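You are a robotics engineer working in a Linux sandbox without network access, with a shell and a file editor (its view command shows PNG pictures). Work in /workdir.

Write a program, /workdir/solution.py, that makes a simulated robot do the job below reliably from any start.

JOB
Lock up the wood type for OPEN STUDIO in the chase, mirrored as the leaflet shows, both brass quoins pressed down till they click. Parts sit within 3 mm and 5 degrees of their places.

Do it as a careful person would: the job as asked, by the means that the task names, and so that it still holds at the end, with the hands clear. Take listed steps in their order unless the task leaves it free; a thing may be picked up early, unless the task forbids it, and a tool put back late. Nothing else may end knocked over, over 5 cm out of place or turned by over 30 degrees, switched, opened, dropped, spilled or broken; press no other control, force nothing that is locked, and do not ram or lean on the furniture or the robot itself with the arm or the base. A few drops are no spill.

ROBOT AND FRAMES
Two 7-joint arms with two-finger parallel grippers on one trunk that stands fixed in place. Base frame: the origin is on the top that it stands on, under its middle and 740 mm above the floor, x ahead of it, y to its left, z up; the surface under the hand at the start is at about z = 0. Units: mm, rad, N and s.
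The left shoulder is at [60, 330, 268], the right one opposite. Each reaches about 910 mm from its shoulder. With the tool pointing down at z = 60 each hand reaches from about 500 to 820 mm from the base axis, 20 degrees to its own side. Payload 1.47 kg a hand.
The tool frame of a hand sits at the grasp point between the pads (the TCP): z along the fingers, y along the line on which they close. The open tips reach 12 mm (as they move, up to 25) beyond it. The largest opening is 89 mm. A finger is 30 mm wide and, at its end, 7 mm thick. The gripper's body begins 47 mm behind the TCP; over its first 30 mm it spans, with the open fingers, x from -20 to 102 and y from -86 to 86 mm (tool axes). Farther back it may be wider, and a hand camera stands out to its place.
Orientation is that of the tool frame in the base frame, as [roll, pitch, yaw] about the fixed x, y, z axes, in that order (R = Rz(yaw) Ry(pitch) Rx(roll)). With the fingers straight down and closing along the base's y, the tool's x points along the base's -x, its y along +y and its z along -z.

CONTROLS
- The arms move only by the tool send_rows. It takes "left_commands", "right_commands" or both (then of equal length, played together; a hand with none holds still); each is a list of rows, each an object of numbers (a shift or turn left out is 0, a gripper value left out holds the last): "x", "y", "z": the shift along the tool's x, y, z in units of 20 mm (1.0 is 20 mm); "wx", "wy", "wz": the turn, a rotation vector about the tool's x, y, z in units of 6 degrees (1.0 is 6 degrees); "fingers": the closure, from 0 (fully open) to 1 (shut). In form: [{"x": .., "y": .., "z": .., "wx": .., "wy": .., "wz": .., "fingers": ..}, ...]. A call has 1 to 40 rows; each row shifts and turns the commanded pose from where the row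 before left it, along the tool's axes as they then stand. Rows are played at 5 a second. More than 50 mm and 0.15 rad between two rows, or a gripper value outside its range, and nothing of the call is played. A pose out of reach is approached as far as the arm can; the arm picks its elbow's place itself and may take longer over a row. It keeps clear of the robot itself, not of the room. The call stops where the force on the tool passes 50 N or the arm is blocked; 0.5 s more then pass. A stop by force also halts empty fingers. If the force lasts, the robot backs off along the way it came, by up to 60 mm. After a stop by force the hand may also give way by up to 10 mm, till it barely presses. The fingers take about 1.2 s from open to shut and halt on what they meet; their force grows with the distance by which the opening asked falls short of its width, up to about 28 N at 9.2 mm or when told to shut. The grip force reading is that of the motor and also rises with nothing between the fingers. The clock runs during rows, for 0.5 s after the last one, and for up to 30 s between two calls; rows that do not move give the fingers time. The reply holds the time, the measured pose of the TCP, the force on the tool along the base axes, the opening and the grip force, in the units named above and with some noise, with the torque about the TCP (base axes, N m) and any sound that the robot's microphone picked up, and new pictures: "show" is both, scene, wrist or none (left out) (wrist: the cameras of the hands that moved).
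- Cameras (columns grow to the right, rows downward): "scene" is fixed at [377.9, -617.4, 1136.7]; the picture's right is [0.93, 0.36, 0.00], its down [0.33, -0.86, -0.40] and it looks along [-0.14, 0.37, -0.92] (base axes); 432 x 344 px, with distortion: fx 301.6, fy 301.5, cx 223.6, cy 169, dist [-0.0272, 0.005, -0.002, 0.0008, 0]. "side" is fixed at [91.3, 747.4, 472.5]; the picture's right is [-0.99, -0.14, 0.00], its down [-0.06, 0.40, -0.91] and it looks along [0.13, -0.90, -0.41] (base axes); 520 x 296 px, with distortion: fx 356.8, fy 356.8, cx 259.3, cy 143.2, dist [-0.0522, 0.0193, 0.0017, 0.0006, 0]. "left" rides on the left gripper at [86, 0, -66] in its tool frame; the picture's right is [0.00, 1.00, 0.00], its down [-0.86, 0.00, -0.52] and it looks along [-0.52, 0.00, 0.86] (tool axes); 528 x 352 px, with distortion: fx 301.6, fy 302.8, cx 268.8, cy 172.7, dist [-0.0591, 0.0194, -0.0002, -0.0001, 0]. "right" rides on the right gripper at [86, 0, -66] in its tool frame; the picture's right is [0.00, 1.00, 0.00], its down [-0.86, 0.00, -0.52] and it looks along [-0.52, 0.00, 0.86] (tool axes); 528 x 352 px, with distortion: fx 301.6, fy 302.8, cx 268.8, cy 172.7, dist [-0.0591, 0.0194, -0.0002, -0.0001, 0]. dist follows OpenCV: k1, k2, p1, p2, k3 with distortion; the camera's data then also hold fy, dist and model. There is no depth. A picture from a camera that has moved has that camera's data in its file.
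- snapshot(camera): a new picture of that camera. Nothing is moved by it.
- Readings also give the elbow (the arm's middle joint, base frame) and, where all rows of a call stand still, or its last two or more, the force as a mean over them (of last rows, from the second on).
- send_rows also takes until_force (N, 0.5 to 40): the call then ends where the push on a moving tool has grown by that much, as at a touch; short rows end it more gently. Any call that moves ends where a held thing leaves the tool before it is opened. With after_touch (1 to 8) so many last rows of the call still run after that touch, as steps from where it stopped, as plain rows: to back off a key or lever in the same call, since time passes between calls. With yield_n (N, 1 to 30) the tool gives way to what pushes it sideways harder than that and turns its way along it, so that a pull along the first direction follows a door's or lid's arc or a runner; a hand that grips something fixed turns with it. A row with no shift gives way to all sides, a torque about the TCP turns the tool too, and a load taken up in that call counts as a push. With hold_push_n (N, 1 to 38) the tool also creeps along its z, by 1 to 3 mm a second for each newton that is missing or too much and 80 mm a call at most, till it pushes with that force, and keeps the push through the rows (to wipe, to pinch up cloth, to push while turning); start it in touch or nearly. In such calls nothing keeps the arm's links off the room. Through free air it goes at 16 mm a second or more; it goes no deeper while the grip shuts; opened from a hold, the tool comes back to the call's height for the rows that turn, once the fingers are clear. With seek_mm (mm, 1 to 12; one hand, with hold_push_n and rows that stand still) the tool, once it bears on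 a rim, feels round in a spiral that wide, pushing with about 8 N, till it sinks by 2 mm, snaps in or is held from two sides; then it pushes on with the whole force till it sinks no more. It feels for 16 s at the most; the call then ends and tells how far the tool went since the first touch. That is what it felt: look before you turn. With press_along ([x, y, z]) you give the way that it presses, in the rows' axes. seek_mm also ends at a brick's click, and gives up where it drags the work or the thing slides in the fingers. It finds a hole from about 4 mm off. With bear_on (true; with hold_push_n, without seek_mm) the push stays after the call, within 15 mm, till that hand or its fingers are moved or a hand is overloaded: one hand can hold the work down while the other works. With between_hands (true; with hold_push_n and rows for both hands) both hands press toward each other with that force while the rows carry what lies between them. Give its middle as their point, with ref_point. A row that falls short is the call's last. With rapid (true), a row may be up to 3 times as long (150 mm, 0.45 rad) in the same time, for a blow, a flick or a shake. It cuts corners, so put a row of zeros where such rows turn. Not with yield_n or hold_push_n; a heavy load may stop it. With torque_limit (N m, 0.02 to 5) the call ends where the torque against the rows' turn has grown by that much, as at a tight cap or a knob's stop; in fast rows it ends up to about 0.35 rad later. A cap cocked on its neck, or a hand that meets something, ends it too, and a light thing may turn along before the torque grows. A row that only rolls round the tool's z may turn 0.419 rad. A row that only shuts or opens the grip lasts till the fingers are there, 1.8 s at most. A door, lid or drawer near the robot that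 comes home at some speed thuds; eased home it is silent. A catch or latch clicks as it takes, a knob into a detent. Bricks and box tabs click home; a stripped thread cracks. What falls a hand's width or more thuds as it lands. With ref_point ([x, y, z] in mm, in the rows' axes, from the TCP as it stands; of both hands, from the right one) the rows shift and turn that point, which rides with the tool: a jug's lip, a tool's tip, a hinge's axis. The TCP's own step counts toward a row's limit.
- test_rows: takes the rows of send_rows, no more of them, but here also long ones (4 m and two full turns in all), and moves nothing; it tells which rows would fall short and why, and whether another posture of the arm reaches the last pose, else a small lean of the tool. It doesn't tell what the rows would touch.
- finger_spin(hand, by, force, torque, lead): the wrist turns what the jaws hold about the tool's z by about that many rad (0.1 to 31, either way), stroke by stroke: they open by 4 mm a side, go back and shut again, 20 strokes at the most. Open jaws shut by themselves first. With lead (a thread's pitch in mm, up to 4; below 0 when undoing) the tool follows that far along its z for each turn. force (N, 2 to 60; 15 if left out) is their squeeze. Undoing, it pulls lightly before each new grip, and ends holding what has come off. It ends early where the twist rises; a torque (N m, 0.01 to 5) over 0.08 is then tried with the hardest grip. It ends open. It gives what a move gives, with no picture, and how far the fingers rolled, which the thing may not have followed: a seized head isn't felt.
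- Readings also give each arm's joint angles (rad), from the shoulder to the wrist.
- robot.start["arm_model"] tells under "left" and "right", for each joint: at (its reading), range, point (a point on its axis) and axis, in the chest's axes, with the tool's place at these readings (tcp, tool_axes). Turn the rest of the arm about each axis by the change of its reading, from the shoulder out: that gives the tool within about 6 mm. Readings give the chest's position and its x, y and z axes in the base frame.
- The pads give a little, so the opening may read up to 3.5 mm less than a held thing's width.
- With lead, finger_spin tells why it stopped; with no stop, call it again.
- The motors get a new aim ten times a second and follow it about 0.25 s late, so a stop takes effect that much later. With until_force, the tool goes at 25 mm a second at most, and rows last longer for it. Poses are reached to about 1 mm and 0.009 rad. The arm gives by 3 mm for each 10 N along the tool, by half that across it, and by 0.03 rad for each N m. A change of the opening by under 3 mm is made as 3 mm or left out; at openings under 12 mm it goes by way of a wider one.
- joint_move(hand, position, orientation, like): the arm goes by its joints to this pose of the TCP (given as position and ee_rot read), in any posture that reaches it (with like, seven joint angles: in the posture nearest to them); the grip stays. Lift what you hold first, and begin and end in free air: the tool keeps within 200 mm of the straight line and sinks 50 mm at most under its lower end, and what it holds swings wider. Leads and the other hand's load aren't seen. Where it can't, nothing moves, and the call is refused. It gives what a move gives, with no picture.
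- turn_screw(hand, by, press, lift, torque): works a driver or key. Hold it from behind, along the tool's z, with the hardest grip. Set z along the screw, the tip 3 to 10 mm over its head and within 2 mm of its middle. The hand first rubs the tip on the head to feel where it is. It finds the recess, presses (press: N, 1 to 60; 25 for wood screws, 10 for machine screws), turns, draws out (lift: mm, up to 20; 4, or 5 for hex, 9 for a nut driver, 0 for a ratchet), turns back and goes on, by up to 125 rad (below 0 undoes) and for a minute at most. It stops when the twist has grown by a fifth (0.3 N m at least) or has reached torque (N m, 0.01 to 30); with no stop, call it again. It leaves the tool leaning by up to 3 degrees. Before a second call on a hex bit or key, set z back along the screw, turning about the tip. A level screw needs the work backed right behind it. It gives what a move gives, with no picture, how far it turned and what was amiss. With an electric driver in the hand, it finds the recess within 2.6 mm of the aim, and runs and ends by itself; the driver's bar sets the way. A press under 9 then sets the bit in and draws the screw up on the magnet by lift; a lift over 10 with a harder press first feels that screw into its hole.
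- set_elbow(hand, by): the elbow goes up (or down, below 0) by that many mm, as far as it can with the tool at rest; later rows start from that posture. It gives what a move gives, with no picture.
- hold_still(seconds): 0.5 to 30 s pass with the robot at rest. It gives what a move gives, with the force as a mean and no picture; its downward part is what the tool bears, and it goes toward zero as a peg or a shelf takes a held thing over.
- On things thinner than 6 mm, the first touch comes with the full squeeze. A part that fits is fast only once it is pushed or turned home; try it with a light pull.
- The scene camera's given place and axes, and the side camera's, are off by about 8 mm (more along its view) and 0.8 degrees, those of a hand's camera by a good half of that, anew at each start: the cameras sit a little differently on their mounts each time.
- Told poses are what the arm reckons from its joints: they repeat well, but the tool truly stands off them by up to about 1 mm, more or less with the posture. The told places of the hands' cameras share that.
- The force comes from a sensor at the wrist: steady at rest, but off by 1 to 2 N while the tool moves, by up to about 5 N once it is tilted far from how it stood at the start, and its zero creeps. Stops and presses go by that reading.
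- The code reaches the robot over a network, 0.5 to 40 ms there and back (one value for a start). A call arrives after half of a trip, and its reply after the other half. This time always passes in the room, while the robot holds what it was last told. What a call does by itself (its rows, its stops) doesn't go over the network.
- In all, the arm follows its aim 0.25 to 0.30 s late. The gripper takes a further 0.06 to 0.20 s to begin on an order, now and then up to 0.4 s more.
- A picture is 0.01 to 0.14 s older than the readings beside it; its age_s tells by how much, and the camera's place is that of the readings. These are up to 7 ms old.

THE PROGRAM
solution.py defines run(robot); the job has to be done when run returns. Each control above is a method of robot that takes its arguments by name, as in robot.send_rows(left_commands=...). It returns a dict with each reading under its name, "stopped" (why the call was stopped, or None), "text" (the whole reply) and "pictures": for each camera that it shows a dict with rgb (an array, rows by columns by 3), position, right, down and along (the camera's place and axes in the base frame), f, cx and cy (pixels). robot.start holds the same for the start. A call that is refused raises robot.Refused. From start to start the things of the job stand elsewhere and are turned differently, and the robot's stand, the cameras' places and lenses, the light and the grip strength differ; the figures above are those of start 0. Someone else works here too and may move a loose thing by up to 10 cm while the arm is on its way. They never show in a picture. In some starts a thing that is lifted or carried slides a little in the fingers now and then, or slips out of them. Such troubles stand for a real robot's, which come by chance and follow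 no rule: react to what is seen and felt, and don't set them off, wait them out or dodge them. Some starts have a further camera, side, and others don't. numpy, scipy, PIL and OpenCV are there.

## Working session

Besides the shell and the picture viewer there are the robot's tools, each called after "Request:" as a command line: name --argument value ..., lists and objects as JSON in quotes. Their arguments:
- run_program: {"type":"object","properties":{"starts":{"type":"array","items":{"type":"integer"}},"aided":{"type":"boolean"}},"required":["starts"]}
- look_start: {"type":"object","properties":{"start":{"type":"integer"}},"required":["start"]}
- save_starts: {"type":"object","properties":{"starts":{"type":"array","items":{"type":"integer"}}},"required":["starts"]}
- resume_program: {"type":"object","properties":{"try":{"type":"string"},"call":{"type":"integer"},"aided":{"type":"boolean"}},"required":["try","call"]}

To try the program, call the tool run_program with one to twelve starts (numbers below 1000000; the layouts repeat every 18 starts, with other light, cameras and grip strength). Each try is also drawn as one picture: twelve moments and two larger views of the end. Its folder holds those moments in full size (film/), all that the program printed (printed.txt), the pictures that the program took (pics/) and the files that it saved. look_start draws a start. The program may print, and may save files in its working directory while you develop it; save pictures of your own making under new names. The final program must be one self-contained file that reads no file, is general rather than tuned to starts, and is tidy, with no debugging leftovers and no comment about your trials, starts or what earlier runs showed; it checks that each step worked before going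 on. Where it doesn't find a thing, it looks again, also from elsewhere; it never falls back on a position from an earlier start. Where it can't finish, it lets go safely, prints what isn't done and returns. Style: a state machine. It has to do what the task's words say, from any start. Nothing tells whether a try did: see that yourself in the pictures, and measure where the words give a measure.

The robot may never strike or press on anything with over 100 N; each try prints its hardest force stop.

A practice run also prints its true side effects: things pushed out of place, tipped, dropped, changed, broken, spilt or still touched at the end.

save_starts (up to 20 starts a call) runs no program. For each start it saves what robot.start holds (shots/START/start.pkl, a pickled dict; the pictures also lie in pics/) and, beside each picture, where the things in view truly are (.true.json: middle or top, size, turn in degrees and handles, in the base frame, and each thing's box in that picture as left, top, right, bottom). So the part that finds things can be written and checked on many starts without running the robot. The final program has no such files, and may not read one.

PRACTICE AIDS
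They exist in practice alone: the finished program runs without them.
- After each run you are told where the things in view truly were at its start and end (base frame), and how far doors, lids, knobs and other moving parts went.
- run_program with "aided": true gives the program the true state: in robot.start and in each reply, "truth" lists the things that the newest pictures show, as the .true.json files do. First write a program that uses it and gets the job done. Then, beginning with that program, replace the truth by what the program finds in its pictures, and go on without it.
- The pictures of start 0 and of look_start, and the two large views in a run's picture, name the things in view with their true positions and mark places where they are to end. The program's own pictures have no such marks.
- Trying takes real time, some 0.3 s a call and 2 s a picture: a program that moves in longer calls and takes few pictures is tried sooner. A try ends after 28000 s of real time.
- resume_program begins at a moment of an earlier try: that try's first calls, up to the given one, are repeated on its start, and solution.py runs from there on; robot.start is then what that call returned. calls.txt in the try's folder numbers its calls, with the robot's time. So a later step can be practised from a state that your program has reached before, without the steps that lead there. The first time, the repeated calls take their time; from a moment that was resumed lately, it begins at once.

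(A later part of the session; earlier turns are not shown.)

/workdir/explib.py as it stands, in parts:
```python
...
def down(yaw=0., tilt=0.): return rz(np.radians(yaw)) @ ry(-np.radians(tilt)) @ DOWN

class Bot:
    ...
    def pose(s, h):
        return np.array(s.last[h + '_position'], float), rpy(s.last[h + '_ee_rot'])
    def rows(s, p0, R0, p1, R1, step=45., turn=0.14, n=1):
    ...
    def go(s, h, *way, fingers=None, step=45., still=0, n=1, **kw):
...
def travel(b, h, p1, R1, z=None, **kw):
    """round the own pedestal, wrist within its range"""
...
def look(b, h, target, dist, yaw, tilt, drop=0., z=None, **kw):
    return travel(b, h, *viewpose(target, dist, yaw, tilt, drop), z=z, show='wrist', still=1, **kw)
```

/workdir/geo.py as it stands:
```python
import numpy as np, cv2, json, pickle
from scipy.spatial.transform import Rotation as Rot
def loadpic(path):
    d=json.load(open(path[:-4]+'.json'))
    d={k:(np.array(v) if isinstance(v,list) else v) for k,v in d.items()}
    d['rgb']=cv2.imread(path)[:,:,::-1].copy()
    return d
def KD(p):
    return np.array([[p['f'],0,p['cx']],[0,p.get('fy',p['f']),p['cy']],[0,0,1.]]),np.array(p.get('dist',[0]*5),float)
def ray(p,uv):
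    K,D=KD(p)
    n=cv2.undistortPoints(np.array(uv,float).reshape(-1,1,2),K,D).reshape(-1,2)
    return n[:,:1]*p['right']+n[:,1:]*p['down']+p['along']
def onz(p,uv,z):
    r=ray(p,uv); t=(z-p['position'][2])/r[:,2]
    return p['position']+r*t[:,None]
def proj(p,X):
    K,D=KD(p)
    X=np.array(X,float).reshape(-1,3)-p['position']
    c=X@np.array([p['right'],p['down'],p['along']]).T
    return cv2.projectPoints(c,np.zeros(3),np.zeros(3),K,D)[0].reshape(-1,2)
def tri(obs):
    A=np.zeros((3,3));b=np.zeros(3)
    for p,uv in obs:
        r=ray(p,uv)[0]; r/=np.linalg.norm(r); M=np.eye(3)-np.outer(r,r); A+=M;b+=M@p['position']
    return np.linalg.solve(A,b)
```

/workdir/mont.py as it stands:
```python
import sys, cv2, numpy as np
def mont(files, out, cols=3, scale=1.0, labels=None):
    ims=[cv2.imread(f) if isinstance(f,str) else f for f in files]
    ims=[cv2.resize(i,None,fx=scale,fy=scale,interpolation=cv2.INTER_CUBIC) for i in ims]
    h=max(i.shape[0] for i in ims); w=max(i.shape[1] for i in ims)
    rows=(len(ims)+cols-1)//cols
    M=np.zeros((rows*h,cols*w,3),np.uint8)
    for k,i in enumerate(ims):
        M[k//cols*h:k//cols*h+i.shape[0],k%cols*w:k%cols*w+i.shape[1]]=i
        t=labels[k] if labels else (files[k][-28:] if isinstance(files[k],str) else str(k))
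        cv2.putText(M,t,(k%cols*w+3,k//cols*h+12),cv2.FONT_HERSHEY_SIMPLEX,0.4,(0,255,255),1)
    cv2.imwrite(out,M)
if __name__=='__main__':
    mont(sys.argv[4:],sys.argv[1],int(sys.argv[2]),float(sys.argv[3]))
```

View /workdir/v/a.png

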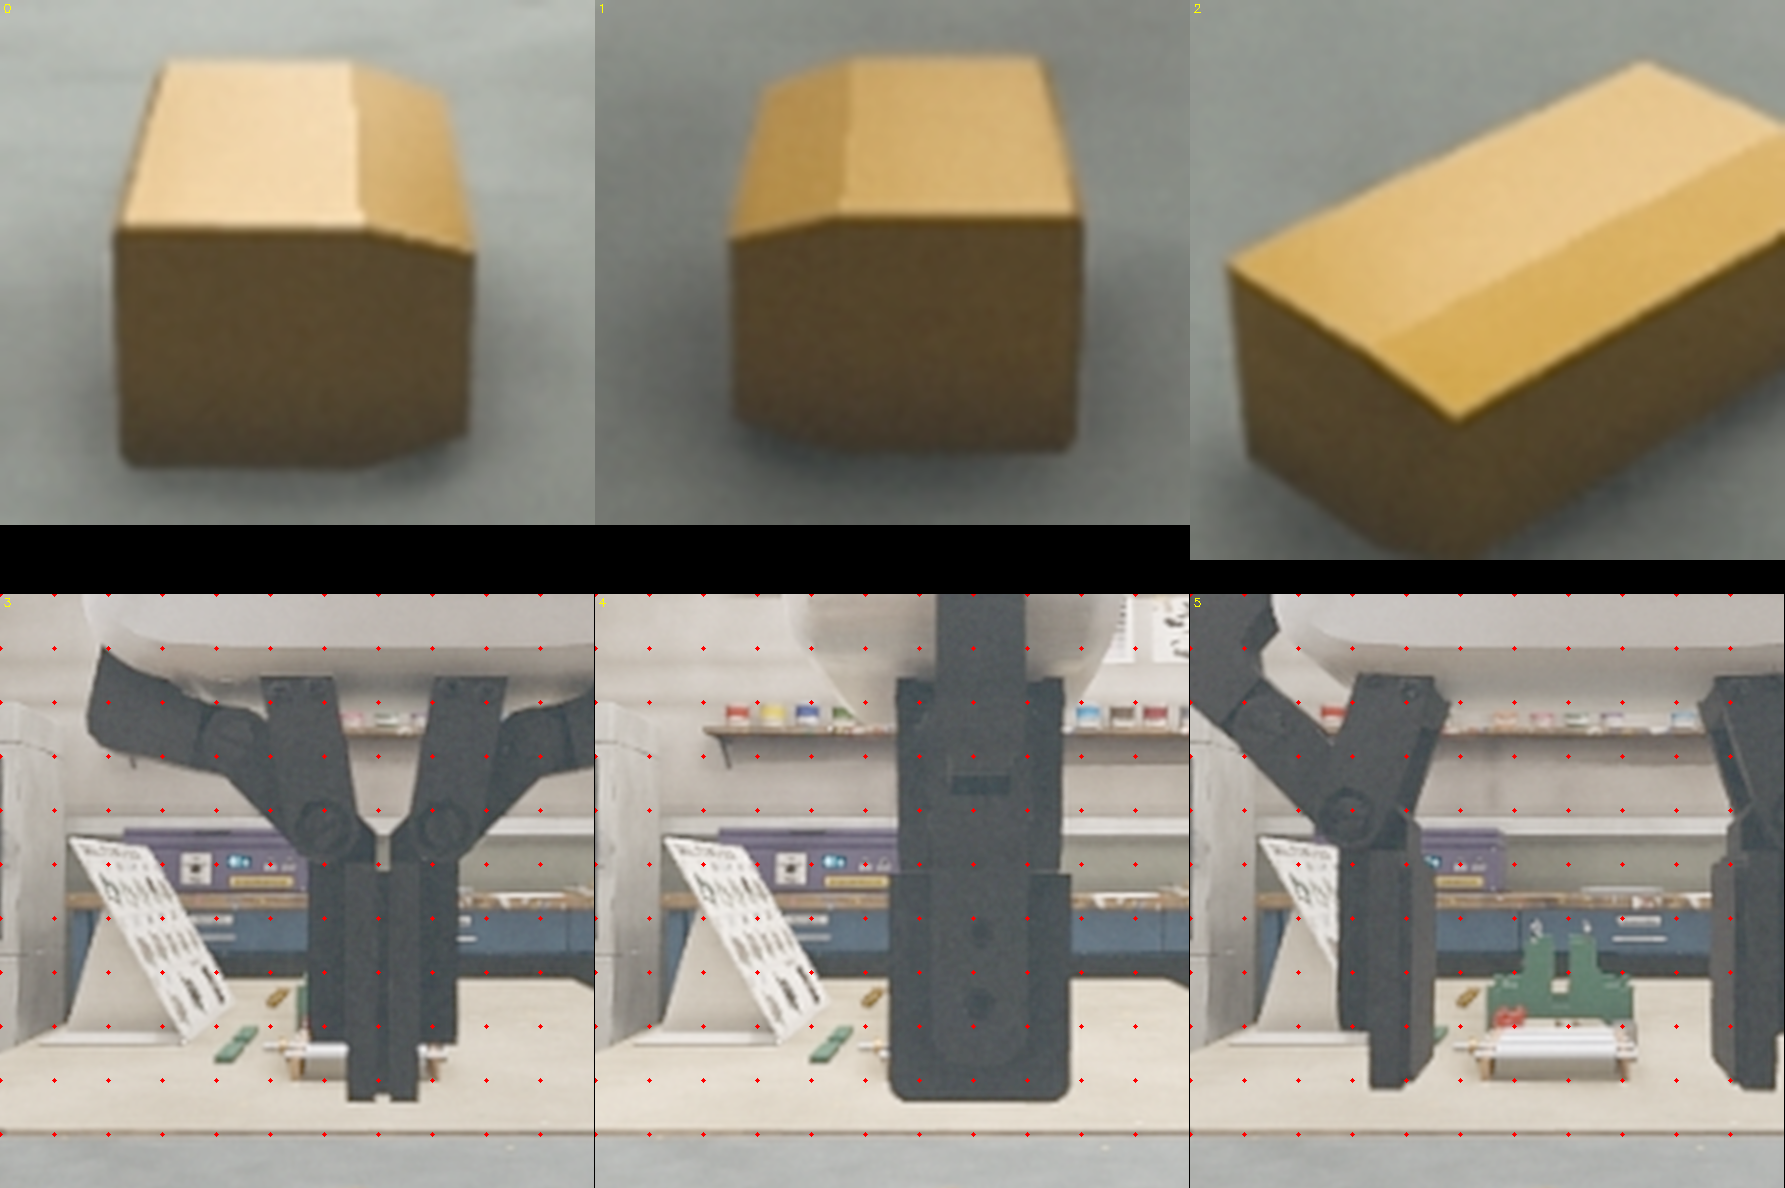

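```bash
cd /workdir; sed -n 44,59p runs/004_start0/calls.txt; cat > e3.py <<'E'
def run(robot):
    b = Bot(robot)
    print(robot.start['text'])
    print([k for k in robot.start])
    r = look(b, 'left', (215, 75, 8), 150, 290, 20, 5, z=130); print(r['text']); print([k for k in r])
    r = travel(b, 'left', (380, 450, 200), down(90)); print(r['text'])
    r = robot.test_rows(left_commands=b.rows(*b.pose('left'), np.array([330., 90, 200]), down(90), 4000, 6)); print(r['text'])
    r = robot.joint_move(hand='left', position=[380, 200, 200], orientation=[3.1416, 0, -1.5708]); print(r['text'])
E
cat explib.py e3.py > solution.py
```

```text
44 113.2 s send_rows
45 120.4 s send_rows
46 125.9 s send_rows
47 126.8 s send_rows
48 128.2 s send_rows
49 133.8 s send_rows
50 142.3 s send_rows
51 146.7 s send_rows
52 147.8 s send_rows
53 148.5 s send_rows
54 149.3 s send_rows
55 150.0 s send_rows
56 150.7 s send_rows
57 151.5 s send_rows
58 152.4 s send_rows
59 154.3 s send_rows
```

Request:
resume_program --try "004_start0" --call 51

```text
start 0: the program ran to its end; ended at 151 s after 4 calls; force stops 0; side effects: none; picture: runs/005_start0/film.png
truly, at the start (base frame, mm): star block middle [388.0, 36.0, 12.0], turned -61.0 degrees; letter o block middle [114.0, -471.0, 12.0], turned -114.0 degrees; letter p block middle [94.0, 73.0, 12.0], turned 96.0 degrees; letter e block middle [203.0, -475.0, 12.0], turned 10.0 degrees; letter n block middle [349.0, 113.0, 12.0], turned 5.0 degrees; star block middle [588.0, -457.0, 12.0], turned -83.0 degrees; letter s block middle [215.0, -227.0, 12.0], turned 127.0 degrees; letter t block middle [156.0, -57.0, 12.0], turned -99.0 degrees; letter u block middle [173.0, -648.0, 12.0], turned -59.0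 degrees; letter d block middle [314.0, 38.0, 12.0], turned -50.0 degrees; letter i block middle [449.0, -446.0, 12.0], turned -60.0 degrees; letter o block middle [483.0, 210.0, 12.0], turned 146.0 degrees; thin reglet middle [178.0, 248.0, 6.0], turned -13.0 degrees; long spacing bar middle [279.0, -486.0, 9.0], turned -82.0 degrees; short spacing bar middle [486.0, 70.0, 9.0], turned 94.0 degrees; short quoin middle [380.0, -603.0, 8.0], turned -53.0 degrees
truly, at the end (base frame, mm): star block middle [388.0, 36.0, 12.0], turned -61.0 degrees; letter o block middle [114.0, -471.0, 12.0], turned -114.0 degrees; letter p block middle [94.0, 73.0, 12.0], turned 96.0 degrees; letter e block middle [203.0, -475.0, 12.0], turned 10.0 degrees; letter n block middle [349.0, 113.0, 12.0], turned 5.0 degrees; star block middle [588.0, -457.0, 12.0], turned -83.0 degrees; letter s block middle [215.0, -227.0, 12.0], turned 127.0 degrees; letter t block middle [156.0, -57.0, 12.0], turned -99.0 degrees; letter u block middle [173.0, -648.0, 12.0], turned -59.0 degrees; letter d block middle [314.0, 38.0, 12.0], turned -50.0 degrees; letter i block middle [449.0, -446.0, 12.0], turned -60.0 degrees; letter o block middle [483.0, 210.0, 12.0], turned 146.0 degrees; thin reglet middle [178.0, 248.0, 6.0], turned -13.0 degrees; long spacing bar middle [279.0, -486.0, 9.0], turned -82.0 degrees; short spacing bar middle [486.0, 70.0, 9.0], turned 94.0 degrees; short quoin middle [380.0, -603.0, 8.0], turned -53.0 degrees
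ht_grasp_force: 0.1
right_joint angles: [0.574, -0.621, -0.838, 2.496, -0.49, 1.14, 1.63]
right_elbow: [-38.2, -440.0, 526.9]
left joints allow a turn about the tool's z of: [6.283, 0.0]
chest position: [-0.1, -0.2, 268.0]
chest axes: [[1.0, 0.0, 0.0], [0.0, 1.0, 0.0], [0.0, 0.0, 1.0]]
['stopped', 'text', 'clock', 'left_position', 'left_ee_rot', 'left_contact_force', 'left_moment', 'left_width', 'left_grasp_force', 'left_joint angles', 'left_elbow', 'left hand out of reach, approached as far as the arm can', 'right_position', 'right_ee_rot', 'right_contact_force', 'right_moment', 'right_width', 'right_grasp_force', 'right_joint angles', 'right_elbow', "left joints allow a turn about the tool's z of", 'chest position', 'chest axes', 'pictures']
148.5 left at [243.7  88.7 132.7] err [-136.3 -361.3  -67.3] rot [ 21.58  34.07 109.61] F [0.0, 0.2, 0.0] w 88.8 g 0.1 stop None
clock: 148.5
left_position: [243.7, 88.7, 132.7]
left_ee_rot: [3.131, 0.597, 0.407]
left_contact_force: [0.0, 0.2, 0.0]
left_moment: [0.0, 0.0, 0.0]
left_width: 88.8
left_grasp_force: 0.1
left_joint angles: [1.557, 0.939, -1.374, 2.232, -2.046, -1.658, 3.063]
left_elbow: [115.0, 88.0, 432.9]
left hand out of reach, approached as far as the arm can: row 1 (row 1: joint 6, 7 at its end (1 is at the shoulder); short by 32.0 mm and 0.0 rad)
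right_position: [380.1, -451.2, 200.4]
right_ee_rot: [-3.138, 0.005, -1.573]
right_contact_force: [-0.2, 0.0, 0.0]
right_moment: [-0.01, -0.03, 0.01]
right_width: 88.8
right_grasp_force: 0.0
right_joint angles: [0.574, -0.621, -0.838, 2.496, -0.49, 1.14, 1.63]
right_elbow: [-38.2, -440.0, 526.9]
left joints allow a turn about the tool's z of: [6.283, 0.0]
chest position: [-0.1, -0.2, 268.0]
chest axes: [[1.0, 0.0, 0.0], [0.0, 1.0, 0.0], [0.0, 0.0, 1.0]]
every row is in reach
clock: 150.9
left_position: [380.0, 200.2, 200.2]
left_ee_rot: [3.141, -0.002, -1.567]
left_contact_force: [-0.4, 0.1, 0.1]
left_moment: [0.0, -0.06, 0.01]
left_width: 88.8
left_grasp_force: 0.2
left_joint angles: [1.499, 0.328, -1.337, 2.002, -2.78, -1.089, 1.576]
left_elbow: [118.8, 227.8, 542.1]
right_position: [380.1, -451.2, 200.4]
right_ee_rot: [-3.138, 0.005, -1.573]
right_contact_force: [0.0, -0.1, -0.1]
right_moment: [0.01, -0.01, 0.0]
right_width: 88.8
right_grasp_force: 0.0
right_joint angles: [0.574, -0.621, -0.838, 2.496, -0.49, 1.14, 1.63]
right_elbow: [-38.2, -440.0, 526.9]
chest position: [-0.1, -0.2, 268.0]
chest axes: [[1.0, 0.0, 0.0], [0.0, 1.0, 0.0], [0.0, 0.0, 1.0]]
```

```bash
cd /workdir; cat > kin0.py <<'E'
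import pickle,numpy as np
from scipy.spatial.transform import Rotation as Rot
np.set_printoptions(precision=3,suppress=True,linewidth=150)
for s in (0,5):
  m=pickle.load(open(f'shots/{s}/start.pkl','rb'))['arm_model']
  for h in m:
    a=m[h];P=np.array(a['point']);A=np.array(a['axis']);q=np.array(a['at']);t=np.array(a['tcp']);T=np.array(a['tool_axes']).T
    for i in range(7):
        R=Rot.from_rotvec(-q[i]*A[i]/np.linalg.norm(A[i])).as_matrix();c=P[i].copy()
        P[i:]=(P[i:]-c)@R.T+c;A[i:]=A[i:]@R.T;t=R@(t-c)+c;T=R@T
    print(h);print(np.c_[P,A]);print(t,T.T)
E
python3 kin0.py
cat > e4.py <<'E'
def run(robot):
    b = Bot(robot)
    def J(h): print('   q', b.last[h + '_joint angles'], b.last[h + '_elbow'])
    h = 'left'
    travel(b, h, (400, 330, 120), down(180)); J(h)
    for r in (220, 200, 185, 170, 155, 140, 125, 110):
        for yaw, tilt in ((180, 0), (90, 0), (30, 0), (180, 20)):
            t = robot.test_rows(left_commands=b.rows(*b.pose(h), np.array([400., 330, 120]), down(yaw, tilt), 4000, 6) + b.rows(np.array([400., 330, 120]), down(yaw, tilt), np.array([60. + r, 330, 25]), down(yaw, tilt), 4000, 6))
            print(r, yaw, tilt, t['text'])
    for r in (660, 680, 700, 710, 720, 730):
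        for z in (25, 90):
            t = robot.test_rows(left_commands=b.rows(*b.pose(h), np.array([60. + r, 330, z]), down(180), 4000, 6))
            print(r, z, t['text'])
    for p, yaw in (((300, 600, 120), 300), ((300, 100, 120), 20), ((400, -100, 120), 270), ((300, 600, 120), 100), ((400, -170, 120), 180)):
        travel(b, h, p, down(yaw)); J(h)
    for i in range(3):
        robot.hold_still(seconds=2); b.go(h, b.pose(h), still=10); J(h)
    # finger hull: outer face against the head wall
    travel(b, h, (415, -170, 100), down(90), fingers=1.0); J(h)
    for d in (1.5, 3, 5, 7, 9, 11, 13):
        z = 34 + 24.8 - d
        b.go(h, ((422, -170, z), down(90)), still=1)
        r = b.go(h, ((450, -170, z), down(90)), step=1, until_force=3); print('depth', d, r['left_moment'])
        b.go(h, ((422, -170, z), down(90)))
    for d in (1.5, 3, 6, 12):
        z = 34 + 24.8 - d
        b.go(h, ((400, -245, z), down(90)), still=1)
        r = b.go(h, ((400, -272, z), down(90)), step=1, until_force=3); print('depth', d, r['left_moment'])
        b.go(h, ((400, -245, z), down(90)))
    z = 34 + 24.8 - 6
    b.go(h, ((400, -110, z), down(90)), still=1)
    r = b.go(h, ((400, -75, z), down(90)), step=1, until_force=3)
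    b.go(h, ((350, -110, z), down(90)), still=1)
    b.go(h, ((320, -110, z), down(90)), still=1)
    r = b.go(h, ((295, -110, z), down(90)), step=1, until_force=3)
    b.go(h, ((330, -110, z), down(90)))
    b.go(h, ((330, -110, 200), down(90)), fingers=0)
    pics = {}
    for k, (yaw, tilt, d) in enumerate(((90, -20, 260), (0, -20, 260), (0, 20, 260), (180, -10, 260), (270, 0, 280), (135, 0, 240))):
        r = look(b, 'left', (372, -175, 20), d, yaw, tilt, 8, z=150); J(h); pics[f'chase{k}'] = dict(r['pictures'][h], tcp=b.pose(h))
    pickle.dump(pics, open('e4.pkl', 'wb'))
E
cat explib.py e4.py > solution.py
```

```text
left
[[ 60.    330.      0.      0.      0.     -1.   ]
 [ 60.    330.      0.     -0.      1.     -0.   ]
 [ 60.034 329.977 293.059  -0.      0.     -1.   ]
 [112.483 330.033 293.074  -0.      1.     -0.   ]
 [ 35.022 330.015 635.6     0.      0.     -1.   ]
 [ 35.022 330.015 635.6    -0.      1.      0.   ]
 [-41.007 329.993 732.582   0.      0.     -1.   ]]
[-41.068 329.985 882.382] [[-1. -0. -0.]
 [ 0. -1. -0.]
 [-0. -0.  1.]]
right
[[  60.    -330.       0.       0.       0.       1.   ]
 [  60.    -330.       0.      -0.       1.       0.   ]
 [  60.022 -329.967  292.977   -0.       0.       1.   ]
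 [ 112.48  -330.     293.072   -0.       1.      -0.   ]
 [  35.046 -330.019  635.62     0.       0.       1.   ]
 [  35.046 -330.019  635.62    -0.       1.      -0.   ]
 [ -40.908 -329.988  732.571   -0.      -0.       1.   ]]
[ -40.975 -329.995  882.371] [[-1. -0. -0.]
 [ 0. -1. -0.]
 [-0. -0.  1.]]
left
[[ 60.    330.      0.      0.      0.     -1.   ]
 [ 60.    330.      0.      0.      1.      0.   ]
 [ 60.041 329.977 292.978  -0.     -0.     -1.   ]
 [112.516 330.008 293.039   0.      1.      0.   ]
 [ 34.989 330.032 635.529   0.     -0.     -1.   ]
 [ 34.989 330.032 635.529   0.      1.      0.   ]
 [-41.058 330.026 732.572   0.     -0.     -1.   ]]
[-41.069 330.074 882.372] [[-1.  0. -0.]
 [-0. -1.  0.]
 [-0.  0.  1.]]
right
[[  60.    -330.       0.       0.       0.       1.   ]
 [  60.    -330.       0.      -0.       1.       0.   ]
 [  59.971 -330.015  293.025   -0.      -0.       1.   ]
 [ 112.464 -329.967  293.058   -0.       1.       0.   ]
 [  34.987 -330.058  635.531    0.      -0.       1.   ]
 [  34.987 -330.058  635.531   -0.       1.       0.   ]
 [ -41.061 -330.101  732.561    0.      -0.       1.   ]]
[ -41.053 -330.159  882.362] [[-1. -0.  0.]
 [ 0. -1. -0.]
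 [ 0. -0.  1.]]
```

Request:
run_program --starts '[0]' --aided true

```text
start 0: the program ran to its end; ended at 151 s after 103 calls; force stops 0; side effects: none; picture: runs/006_start0/film.png
truly, at the start (base frame, mm): star block middle [388.0, 36.0, 12.0], turned -61.0 degrees; letter o block middle [114.0, -471.0, 12.0], turned -114.0 degrees; letter p block middle [94.0, 73.0, 12.0], turned 96.0 degrees; letter e block middle [203.0, -475.0, 12.0], turned 10.0 degrees; letter n block middle [349.0, 113.0, 12.0], turned 5.0 degrees; star block middle [588.0, -457.0, 12.0], turned -83.0 degrees; letter s block middle [215.0, -227.0, 12.0], turned 127.0 degrees; letter t block middle [156.0, -57.0, 12.0], turned -99.0 degrees; letter u block middle [173.0, -648.0, 12.0], turned -59.0 degrees; letter d block middle [314.0, 38.0, 12.0], turned -50.0 degrees; letter i block middle [449.0, -446.0, 12.0], turned -60.0 degrees; letter o block middle [483.0, 210.0, 12.0], turned 146.0 degrees; thin reglet middle [178.0, 248.0, 6.0], turned -13.0 degrees; long spacing bar middle [279.0, -486.0, 9.0], turned -82.0 degrees; short spacing bar middle [486.0, 70.0, 9.0], turned 94.0 degrees; short quoin middle [380.0, -603.0, 8.0], turned -53.0 degrees
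truly, at the end (base frame, mm): star block middle [388.0, 36.0, 12.0], turned -61.0 degrees; letter o block middle [114.0, -471.0, 12.0], turned -114.0 degrees; letter p block middle [94.0, 73.0, 12.0], turned 96.0 degrees; letter e block middle [203.0, -475.0, 12.0], turned 10.0 degrees; letter n block middle [349.0, 113.0, 12.0], turned 5.0 degrees; star block middle [588.0, -457.0, 12.0], turned -83.0 degrees; letter s block middle [215.0, -227.0, 12.0], turned 127.0 degrees; letter t block middle [156.0, -57.0, 12.0], turned -99.0 degrees; letter u block middle [173.0, -648.0, 12.0], turned -59.0 degrees; letter d block middle [314.0, 38.0, 12.0], turned -50.0 degrees; letter i block middle [449.0, -446.0, 12.0], turned -60.0 degrees; letter o block middle [483.0, 210.0, 12.0], turned 146.0 degrees; thin reglet middle [178.0, 248.0, 6.0], turned -13.0 degrees; long spacing bar middle [279.0, -486.0, 9.0], turned -82.0 degrees; short spacing bar middle [486.0, 70.0, 9.0], turned 94.0 degrees; short quoin middle [380.0, -603.0, 8.0], turned -53.0 degrees

113.0 left at [ 400.  -244.6   47. ] err [0.  0.4 0.2] rot [-0.06 -0.21  0.1 ] F [0.3, 0.2, -0.1] w 0.0 g 18.1 stop None
114.3 left at [ 400.6 -109.7   52.5] err [ 0.6  0.3 -0.3] rot [ 0.   -0.09  0.1 ] F [0.0, 0.1, -0.2] w 0.0 g 17.6 stop None
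119.7 left at [400.2 -89.1  52.6] err [  0.2 -14.1  -0.2] rot [ 0.11 -0.09 -0.01] F [0.3, -0.4, 0.2] w 0.0 g 17.7 stop stopped in row 24 (left hand): the force on the tool changed by as much as was asked; the commanded pose now lies on the row's line, as far along as the tool got
120.8 left at [ 350.1 -110.5   52.9] err [ 0.1 -0.5  0.1] rot [ 0.11 -0.09 -0.01] F [-0.1, 0.0, 0.0] w 0.0 g 18.2 stop None
121.7 left at [ 320.  -109.4   53.1] err [0.  0.6 0.3] rot [-0.11  0.44 -0.01] F [-0.1, -0.1, -0.1] w 0.0 g 18.1 stop None
126.4 left at [ 302.7 -109.4   53.3] err [7.7 0.6 0.5] rot [-0.17  0.02 -0.01] F [0.7, 0.2, 0.1] w 0.0 g 18.1 stop stopped in row 21 (left hand): the force on the tool changed by as much as was asked; the commanded pose now lies on the row's line, as far along as the tool got
127.2 left at [ 330.3 -110.3   53.1] err [ 0.3 -0.3  0.3] rot [-0.06 -0.09 -0.01] F [0.7, 0.4, -0.1] w 0.0 g 18.7 stop None
128.7 left at [ 329.  -110.2  199.9] err [-1.  -0.2 -0.1] rot [-0.   -0.32 -0.13] F [-0.1, -0.1, 0.0] w 88.8 g 0.1 stop None
130.4 left at [ 372.7 -201.4  174.3] err [0.7 0.4 0. ] rot [0.   0.19 0.03] F [-0.1, -0.2, 0.0] w 88.8 g 0.0 stop None
   q [0.693, 0.37, 0.33, 1.847, 0.124, 0.656, -0.672] [166.1, 220.1, 523.0]
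134.0 left at [ 345.1 -175.3  173. ] err [-0.1 -0.3 -1.3] rot [-0.19 -0.   -0.02] F [-0.1, 0.3, 0.0] w 88.8 g 0.0 stop None
   q [0.536, 0.656, 0.581, 1.391, -0.042, 1.358, -2.084] [229.1, 195.8, 473.1]
136.5 left at [ 252.3 -174.6  121.4] err [0.  0.4 0.5] rot [ 0.19 -0.11  0.16] F [0.0, -0.1, 0.0] w 88.8 g 0.0 stop None
   q [0.866, 0.354, 0.489, 1.984, -0.679, 0.878, -1.363] [135.2, 204.0, 527.1]
142.7 left at [ 424.9 -175.6  167.5] err [-0.3 -0.6  0.3] rot [-0.03  0.15 -0.29] F [-0.1, 0.1, 0.1] w 88.8 g 0.0 stop None
   q [0.986, 0.499, 0.007, 1.571, -0.178, 0.983, 1.079] [162.0, 174.9, 500.1]
146.2 left at [371.9 -84.4 170.9] err [-0.1  0.  -0.4] rot [ 0.   -0.09  0.3 ] F [-0.3, 0.2, 0.2] w 88.8 g 0.0 stop None
   q [1.134, 0.222, -0.223, 1.941, 0.058, 0.983, 2.461] [119.0, 231.1, 543.1]
150.9 left at [ 417.9 -221.   139.5] err [-0.3  0.2 -0.8] rot [ 0.27  0.14 -0.21] F [-0.3, 0.1, 0.2] w 88.8 g 0.0 stop None
   q [0.888, 0.747, 0.166, 1.229, -0.122, 1.18, 0.269] [203.0, 141.0, 448.0]
```

```bash
cd /workdir; cut -c1-250 runs/006_start0/printed.txt | sed 's/stop stopped in row/stop/; s/the force on the tool changed.*//; s/left hand would fall short//'
```

```text
6.4 left at [400.6 330.7 119.8] err [ 0.6  0.7 -0.2] rot [ 0.09  0.11 -0.23] F [-0.1, -0.1, 0.0] w 88.8 g 0.0 stop None
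   q [0.15, -0.264, -0.154, 2.653, -0.059, 0.752, 0.042] [34.9, 342.0, 564.1]
220 180 0 every row is in reach
220 90 0 every row is in reach
220 30 0 every row is in reach
220 180 20 every row is in reach
200 180 0 every row is in reach
200 90 0 every row is in reach
200 30 0 every row is in reach
200 180 20 every row is in reach
185 180 0 every row is in reach
185 90 0 every row is in reach
185 30 0 every row is in reach
185 180 20 every row is in reach
170 180 0 : row 2 (row 2: joint 4 at its end (1 is at the shoulder); short by 12.0 mm and 0.0 rad; another posture of the arm reaches the last pose)
170 90 0 : row 2 (row 2: joint 4 at its end (1 is at the shoulder); short by 12.0 mm and 0.0 rad; another posture of the arm reaches the last pose)
170 30 0 : row 2 (row 2: joint 4 at its end (1 is at the shoulder); short by 12.0 mm and 0.0 rad; another posture of the arm reaches the last pose)
170 180 20 every row is in reach
155 180 0 : row 2 (row 2: joint 4 at its end (1 is at the shoulder); short by 22.0 mm and 0.0 rad; another posture of the arm reaches the last pose)
155 90 0 : row 2 (row 2: joint 4 at its end (1 is at the shoulder); short by 22.0 mm and 0.0 rad; no clear posture reaches the last pose from here; it does with the tool turned by [-0.192, 0.192, 0.0] rad about the base axes
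155 30 0 : row 2 (row 2: joint 4 at its end (1 is at the shoulder); short by 22.0 mm and 0.0 rad; no clear posture reaches the last pose from here; it does with the tool turned by [-0.14, 0.227, 0.0] rad about the base axes)
155 180 20 every row is in reach
140 180 0 : row 2 (row 2: the arm would meet the robot's body; short by 55.0 mm and 0.0 rad; another posture of the arm reaches the last pose)
140 90 0 : row 2 (row 2: the arm would meet the robot's body; short by 55.0 mm and 0.0 rad; no clear posture reaches the last pose from here; it does with the tool turned by [0.0, 0.524, 0.0] rad about the base axes)
140 30 0 : row 2 (row 2: the arm would meet the robot's body; short by 55.0 mm and 0.0 rad; no clear posture reaches the last pose from here; it does with the tool turned by [-0.14, 0.227, 0.0] rad about the base axes)
140 180 20 every row is in reach
125 180 0 : row 2 (row 2: the arm would meet the robot's body; short by 68.0 mm and 0.0 rad; no clear posture reaches the last pose from here; it does with the tool turned by [-0.192, 0.192, 0.0] rad about the base axes)
125 90 0 : row 2 (row 2: the arm would meet the robot's body; short by 68.0 mm and 0.0 rad; no clear posture reaches the last pose from here)
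125 30 0 : row 2 (row 2: the arm would meet the robot's body; short by 68.0 mm and 0.0 rad; no clear posture reaches the last pose from here; it does with the tool turned by [0.07, 0.244, 0.0] rad about the base axes)
125 180 20 every row is in reach
110 180 0 : row 2 (row 2: joint 4 at its end (1 is at the shoulder); short by 70.0 mm and 0.0 rad; no clear posture reaches the last pose from here; it does with the tool turned by [0.0, 0.262, 0.0] rad about the base axes)
110 90 0 : row 2 (row 2: joint 4 at its end (1 is at the shoulder); short by 70.0 mm and 0.0 rad; no clear posture reaches the last pose from here)
110 30 0 : row 2 (row 2: joint 4 at its end (1 is at the shoulder); short by 70.0 mm and 0.0 rad; no clear posture reaches the last pose from here)
110 180 20 every row is in reach
660 25 every row is in reach
660 90 every row is in reach
680 25 every row is in reach
680 90 every row is in reach
700 25 every row is in reach
700 90 every row is in reach
710 25 every row is in reach
710 90 every row is in reach
720 25 every row is in reach
720 90 every row is in reach
730 25 every row is in reach
730 90 : row 1 (row 1: the arm is stretched; short by 8.0 mm and 0.0 rad; no clear posture reaches the last pose from here; it does with the tool turned by [0.0, -0.262, 0.0] rad about the base axes)
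10.8 left at [299.3 599.4 119. ] err [-0.7 -0.6 -1. ] rot [-0.09 -0.42  0.26] F [-0.1, -0.1, 0.0] w 88.8 g 0.0 stop None
   q [-0.475, -0.209, -0.375, 2.592, -0.105, 0.744, 1.332] [40.2, 341.0, 565.0]
18.9 left at [297.5 100.  119.9] err [-2.5  0.  -0.1] rot [ 0.2   0.38 -0.49] F [-0.1, 0.1, -0.2] w 88.8 g 0.1 stop None
   q [0.845, -0.295, -0.08, 2.681, -0.03, 0.763, -2.011] [40.0, 359.2, 564.0]
26.2 left at [400.4 -99.1 120.6] err [0.4 0.9 0.6] rot [-0.11 -0.02  0.07] F [-0.2, 0.0, -0.1] w 88.8 g 0.0 stop None
   q [0.946, 0.375, -0.051, 1.873, 0.024, 0.894, 2.456] [153.9, 205.1, 521.0]
31.6 left at [297.9 599.7 119.6] err [-2.1 -0.3 -0.4] rot [-0.3   0.04  0.3 ] F [0.2, -0.1, 0.0] w 88.8 g 0.1 stop None
   q [-0.117, -0.258, -0.74, 2.583, -0.244, 0.77, -2.054] [19.1, 361.0, 561.1]
37.9 left at [ 399.3 -170.8  116.8] err [-0.7 -0.8 -3.2] rot [ 0.32 -0.11  0.17] F [-0.2, 0.1, 0.1] w 88.8 g 0.0 stop None
   q [1.058, 0.567, -0.101, 1.588, 0.059, 0.993, 0.942] [164.0, 157.0, 487.2]
43.1 left at [ 399.4 -170.9  116.8] err [ 0.1 -0.1  0. ] rot [0. 0. 0.] F [-0.4, 0.1, 0.3] w 88.8 g 0.0 stop None
   q [1.058, 0.567, -0.101, 1.587, 0.059, 0.993, 0.942] [164.0, 157.0, 487.2]
48.3 left at [ 399.4 -170.9  116.8] err [0. 0. 0.] rot [0. 0. 0.] F [-0.1, 0.1, 0.2] w 88.8 g 0.0 stop None
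   q [1.058, 0.567, -0.101, 1.587, 0.059, 0.993, 0.942] [164.0, 157.0, 487.2]
53.5 left at [ 399.4 -170.9  116.8] err [0. 0. 0.] rot [0. 0. 0.] F [-0.4, -0.1, 0.2] w 88.8 g 0.0 stop None
   q [1.058, 0.567, -0.101, 1.587, 0.059, 0.993, 0.942] [164.0, 157.0, 487.2]
58.2 left at [ 415.2 -170.3   99.6] err [ 0.2 -0.3 -0.4] rot [-0.   -0.09 -0.13] F [-0.1, -0.4, 0.1] w 0.0 g 17.7 stop None
   q [0.827, 0.62, 0.159, 1.562, -0.113, 0.969, -0.552] [197.1, 167.9, 477.0]
59.1 left at [ 422.1 -169.5   57.2] err [ 0.1  0.5 -0.1] rot [-0.   -0.09 -0.01] F [0.1, -0.1, -0.1] w 0.0 g 17.7 stop None
63.1 left at [ 437.  -169.7   57.4] err [-13.    0.3   0.1] rot [-0.11 -0.09 -0.01] F [-0.8, -0.4, 0.3] w 0.0 g 18.2 stop 17 (left hand): 
depth 1.5 [0.02, -0.04, 0.0]
64.0 left at [ 422.  -170.    57.6] err [0.  0.  0.3] rot [-0.11 -0.09 -0.01] F [0.0, 0.1, 0.3] w 0.0 g 18.1 stop None
64.9 left at [ 422.3 -169.6   55.7] err [ 0.3  0.4 -0.1] rot [ 0.11  0.26 -0.13] F [0.0, 0.0, 0.2] w 0.0 g 18.3 stop None
69.1 left at [ 436.6 -170.    55.8] err [-13.4   0.    0. ] rot [ 0.11  0.26 -0.13] F [-0.8, 0.3, 0.4] w 0.0 g 18.0 stop 18 (left hand): 
depth 3 [0.0, 0.0, 0.02]
69.8 left at [ 423.1 -169.    55.5] err [ 1.1  1.  -0.3] rot [ 0.29 -0.32  0.22] F [0.2, -0.1, 0.3] w 0.0 g 17.6 stop None
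70.7 left at [ 421.6 -171.1   53.7] err [-0.4 -1.1 -0.1] rot [ 0.    0.32 -0.18] F [-0.2, 0.1, 0.1] w 0.0 g 18.0 stop None
75.1 left at [ 436.8 -171.6   53.8] err [-13.2  -1.6   0. ] rot [-0.12  0.32  0.22] F [-1.3, 0.2, 0.1] w 0.0 g 18.6 stop 20 (left hand): 
depth 5 [0.01, -0.02, -0.02]
75.9 left at [ 422.2 -169.3   53.8] err [0.2 0.7 0. ] rot [ 0.   -0.32  0.22] F [0.0, 0.1, 0.3] w 0.0 g 18.4 stop None
76.8 left at [ 422.2 -170.5   51.7] err [ 0.2 -0.5 -0.1] rot [-0.06 -0.32 -0.41] F [-0.1, 0.2, 0.3] w 0.0 g 17.7 stop None
80.9 left at [ 436.7 -170.4   52.3] err [-13.3  -0.4   0.5] rot [-0.23  0.21 -0.41] F [-0.7, 0.0, 0.7] w 0.0 g 18.0 stop 18 (left hand): 
depth 7 [0.05, -0.03, 0.0]
81.7 left at [ 422.4 -169.4   51.2] err [ 0.4  0.6 -0.6] rot [-0.11 -0.32  0.1 ] F [-0.1, 0.0, 0.1] w 0.0 g 18.0 stop None
82.6 left at [ 421.2 -170.7   49.7] err [-0.8 -0.7 -0.1] rot [0.29 0.44 0.1 ] F [-0.1, -0.1, 0.4] w 0.0 g 18.3 stop None
85.2 left at [ 430.2 -171.1   49.8] err [-19.8  -1.1   0. ] rot [0.23 0.44 0.1 ] F [-0.8, -0.1, 0.1] w 0.0 g 17.9 stop 11 (left hand): 
depth 9 [0.02, -0.03, 0.0]
86.0 left at [ 422.1 -169.6   49.7] err [ 0.1  0.4 -0.1] rot [-0.11 -0.32  0.1 ] F [0.1, -0.1, 0.0] w 0.0 g 18.0 stop None
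86.9 left at [ 422.1 -169.7   47.6] err [ 0.1  0.3 -0.2] rot [ 0.   -0.21  0.1 ] F [0.0, 0.0, 0.0] w 0.0 g 18.2 stop None
89.5 left at [ 430.3 -169.8   47.9] err [-19.7   0.2   0.1] rot [-0.11 -0.21  0.1 ] F [-0.6, -0.4, -0.1] w 0.0 g 18.0 stop 10 (left hand): 
depth 11 [0.05, -0.03, 0.0]
90.2 left at [ 421.8 -170.    48.1] err [-0.2  0.   0.3] rot [0.17 0.44 0.1 ] F [0.2, 0.0, 0.1] w 0.0 g 17.8 stop None
91.1 left at [ 421.9 -169.9   46.1] err [-0.1  0.1  0.3] rot [-0.   -0.32 -0.41] F [0.2, -0.1, 0.3] w 0.0 g 17.6 stop None
93.8 left at [ 430.1 -170.1   45. ] err [-19.9  -0.1  -0.8] rot [-0.12 -0.21 -0.41] F [-0.5, -0.3, -0.1] w 0.0 g 18.2 stop 11 (left hand): 
depth 13 [0.02, -0.02, -0.02]
94.5 left at [ 421.8 -169.9   46.4] err [-0.2  0.1  0.6] rot [ 0.   -0.32  0.1 ] F [0.1, 0.2, 0.1] w 0.0 g 17.9 stop None
96.4 left at [ 400.3 -245.1   57.5] err [ 0.3 -0.1  0.2] rot [0.23 0.38 0.1 ] F [0.0, 0.0, 0.2] w 0.0 g 17.8 stop None
98.9 left at [ 400.9 -252.    57.7] err [ 0.9 20.   0.4] rot [0.11 0.26 0.1 ] F [-0.4, 0.6, 0.3] w 0.0 g 18.0 stop 10 (left hand): 
depth 1.5 [0.03, -0.02, 0.0]
99.6 left at [ 399.4 -245.6   57.8] err [-0.6 -0.6  0.5] rot [0.11 0.21 0.1 ] F [0.1, 0.2, 0.1] w 0.0 g 18.8 stop None
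100.6 left at [ 400.5 -244.3   55.2] err [ 0.5  0.7 -0.6] rot [-0.4   0.09  0.1 ] F [0.0, -0.1, 0.1] w 0.0 g 17.3 stop None
103.2 left at [ 400.2 -251.9   55.2] err [ 0.2 20.1 -0.6] rot [-0.4   0.09  0.1 ] F [-0.2, 0.5, 0.2] w 0.0 g 17.8 stop 11 (left hand): 
depth 3 [0.03, 0.03, 0.0]
103.9 left at [ 400.5 -245.    56.3] err [0.5 0.  0.5] rot [ 0.29 -0.21  0.1 ] F [0.2, -0.1, 0.2] w 0.0 g 17.9 stop None
105.6 left at [ 399.2 -244.8   52. ] err [-0.8  0.2 -0.8] rot [ 0.12  0.21 -0.36] F [0.0, 0.1, 0.1] w 0.0 g 17.5 stop None
108.1 left at [ 399.7 -252.1   51.6] err [-0.3 19.9 -1.2] rot [ 0.12  0.21 -0.36] F [0.0, 0.5, 0.2] w 0.0 g 18.4 stop 10 (left hand): 
depth 6 [0.01, 0.01, -0.01]
108.8 left at [ 399.7 -244.5   52.5] err [-0.3  0.5 -0.3] rot [-0.23 -0.44  0.1 ] F [-0.1, 0.0, 0.1] w 0.0 g 18.2 stop None
109.8 left at [ 399.9 -245.1   47.4] err [-0.1 -0.1  0.6] rot [0.11 0.21 0.1 ] F [0.0, 0.0, 0.1] w 0.0 g 17.7 stop None
112.2 left at [ 400.  -251.8   47.2] err [ 0.  20.2  0.4] rot [0.11 0.21 0.1 ] F [-0.3, 0.4, 0.2] w 0.0 g 18.3 stop 9 (left hand): 
depth 12 [0.02, -0.02, -0.01]
113.0 left at [ 400.  -244.6   47. ] err [0.  0.4 0.2] rot [-0.06 -0.21  0.1 ] F [0.3, 0.2, -0.1] w 0.0 g 18.1 stop None
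114.3 left at [ 400.6 -109.7   52.5] err [ 0.6  0.3 -0.3] rot [ 0.   -0.09  0.1 ] F [0.0, 0.1, -0.2] w 0.0 g 17.6 stop None
119.7 left at [400.2 -89.1  52.6] err [  0.2 -14.1  -0.2] rot [ 0.11 -0.09 -0.01] F [0.3, -0.4, 0.2] w 0.0 g 17.7 stop 24 (left hand): 
120.8 left at [ 350.1 -110.5   52.9] err [ 0.1 -0.5  0.1] rot [ 0.11 -0.09 -0.01] F [-0.1, 0.0, 0.0] w 0.0 g 18.2 stop None
121.7 left at [ 320.  -109.4   53.1] err [0.  0.6 0.3] rot [-0.11  0.44 -0.01] F [-0.1, -0.1, -0.1] w 0.0 g 18.1 stop None
126.4 left at [ 302.7 -109.4   53.3] err [7.7 0.6 0.5] rot [-0.17  0.02 -0.01] F [0.7, 0.2, 0.1] w 0.0 g 18.1 stop 21 (left hand): 
127.2 left at [ 330.3 -110.3   53.1] err [ 0.3 -0.3  0.3] rot [-0.06 -0.09 -0.01] F [0.7, 0.4, -0.1] w 0.0 g 18.7 stop None
128.7 left at [ 329.  -110.2  199.9] err [-1.  -0.2 -0.1] rot [-0.   -0.32 -0.13] F [-0.1, -0.1, 0.0] w 88.8 g 0.1 stop None
130.4 left at [ 372.7 -201.4  174.3] err [0.7 0.4 0. ] rot [0.   0.19 0.03] F [-0.1, -0.2, 0.0] w 88.8 g 0.0 stop None
   q [0.693, 0.37, 0.33, 1.847, 0.124, 0.656, -0.672] [166.1, 220.1, 523.0]
134.0 left at [ 345.1 -175.3  173. ] err [-0.1 -0.3 -1.3] rot [-0.19 -0.   -0.02] F [-0.1, 0.3, 0.0] w 88.8 g 0.0 stop None
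   q [0.536, 0.656, 0.581, 1.391, -0.042, 1.358, -2.084] [229.1, 195.8, 473.1]
136.5 left at [ 252.3 -174.6  121.4] err [0.  0.4 0.5] rot [ 0.19 -0.11  0.16] F [0.0, -0.1, 0.0] w 88.8 g 0.0 stop None
   q [0.866, 0.354, 0.489, 1.984, -0.679, 0.878, -1.363] [135.2, 204.0, 527.1]
142.7 left at [ 424.9 -175.6  167.5] err [-0.3 -0.6  0.3] rot [-0.03  0.15 -0.29] F [-0.1, 0.1, 0.1] w 88.8 g 0.0 stop None
   q [0.986, 0.499, 0.007, 1.571, -0.178, 0.983, 1.079] [162.0, 174.9, 500.1]
146.2 left at [371.9 -84.4 170.9] err [-0.1  0.  -0.4] rot [ 0.   -0.09  0.3 ] F [-0.3, 0.2, 0.2] w 88.8 g 0.0 stop None
   q [1.134, 0.222, -0.223, 1.941, 0.058, 0.983, 2.461] [119.0, 231.1, 543.1]
150.9 left at [ 417.9 -221.   139.5] err [-0.3  0.2 -0.8] rot [ 0.27  0.14 -0.21] F [-0.3, 0.1, 0.2] w 88.8 g 0.0 stop None
   q [0.888, 0.747, 0.166, 1.229, -0.122, 1.18, 0.269] [203.0, 141.0, 448.0]
```

```bash
cd /workdir; mkdir -p src; cat > t1.py <<'E'
from geo import *
from mont import *
P=pickle.load(open('runs/006_start0/e4.pkl','rb'))
def top(p,z,x0=500,y0=-30,W=290,H=260,s=3):
    a,b=np.meshgrid(np.arange(int(W*s))/s,np.arange(int(H*s))/s)
    X=np.stack([x0-b,y0-a,a*0+z],-1)
    m=proj(p,X).reshape(a.shape+(2,)).astype(np.float32)
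    return cv2.remap(p['rgb'][:,:,::-1],m[...,0],m[...,1],cv2.INTER_CUBIC)
mont([P[k]['rgb'][:,:,::-1].copy() for k in P],'v/a.png',3,1.1)
mont([top(P[k],34) for k in ['chase0','chase1','chase3','chase4']],'v/b.png',2,1)
E
python3 t1.py
```

```text
(no output)
```

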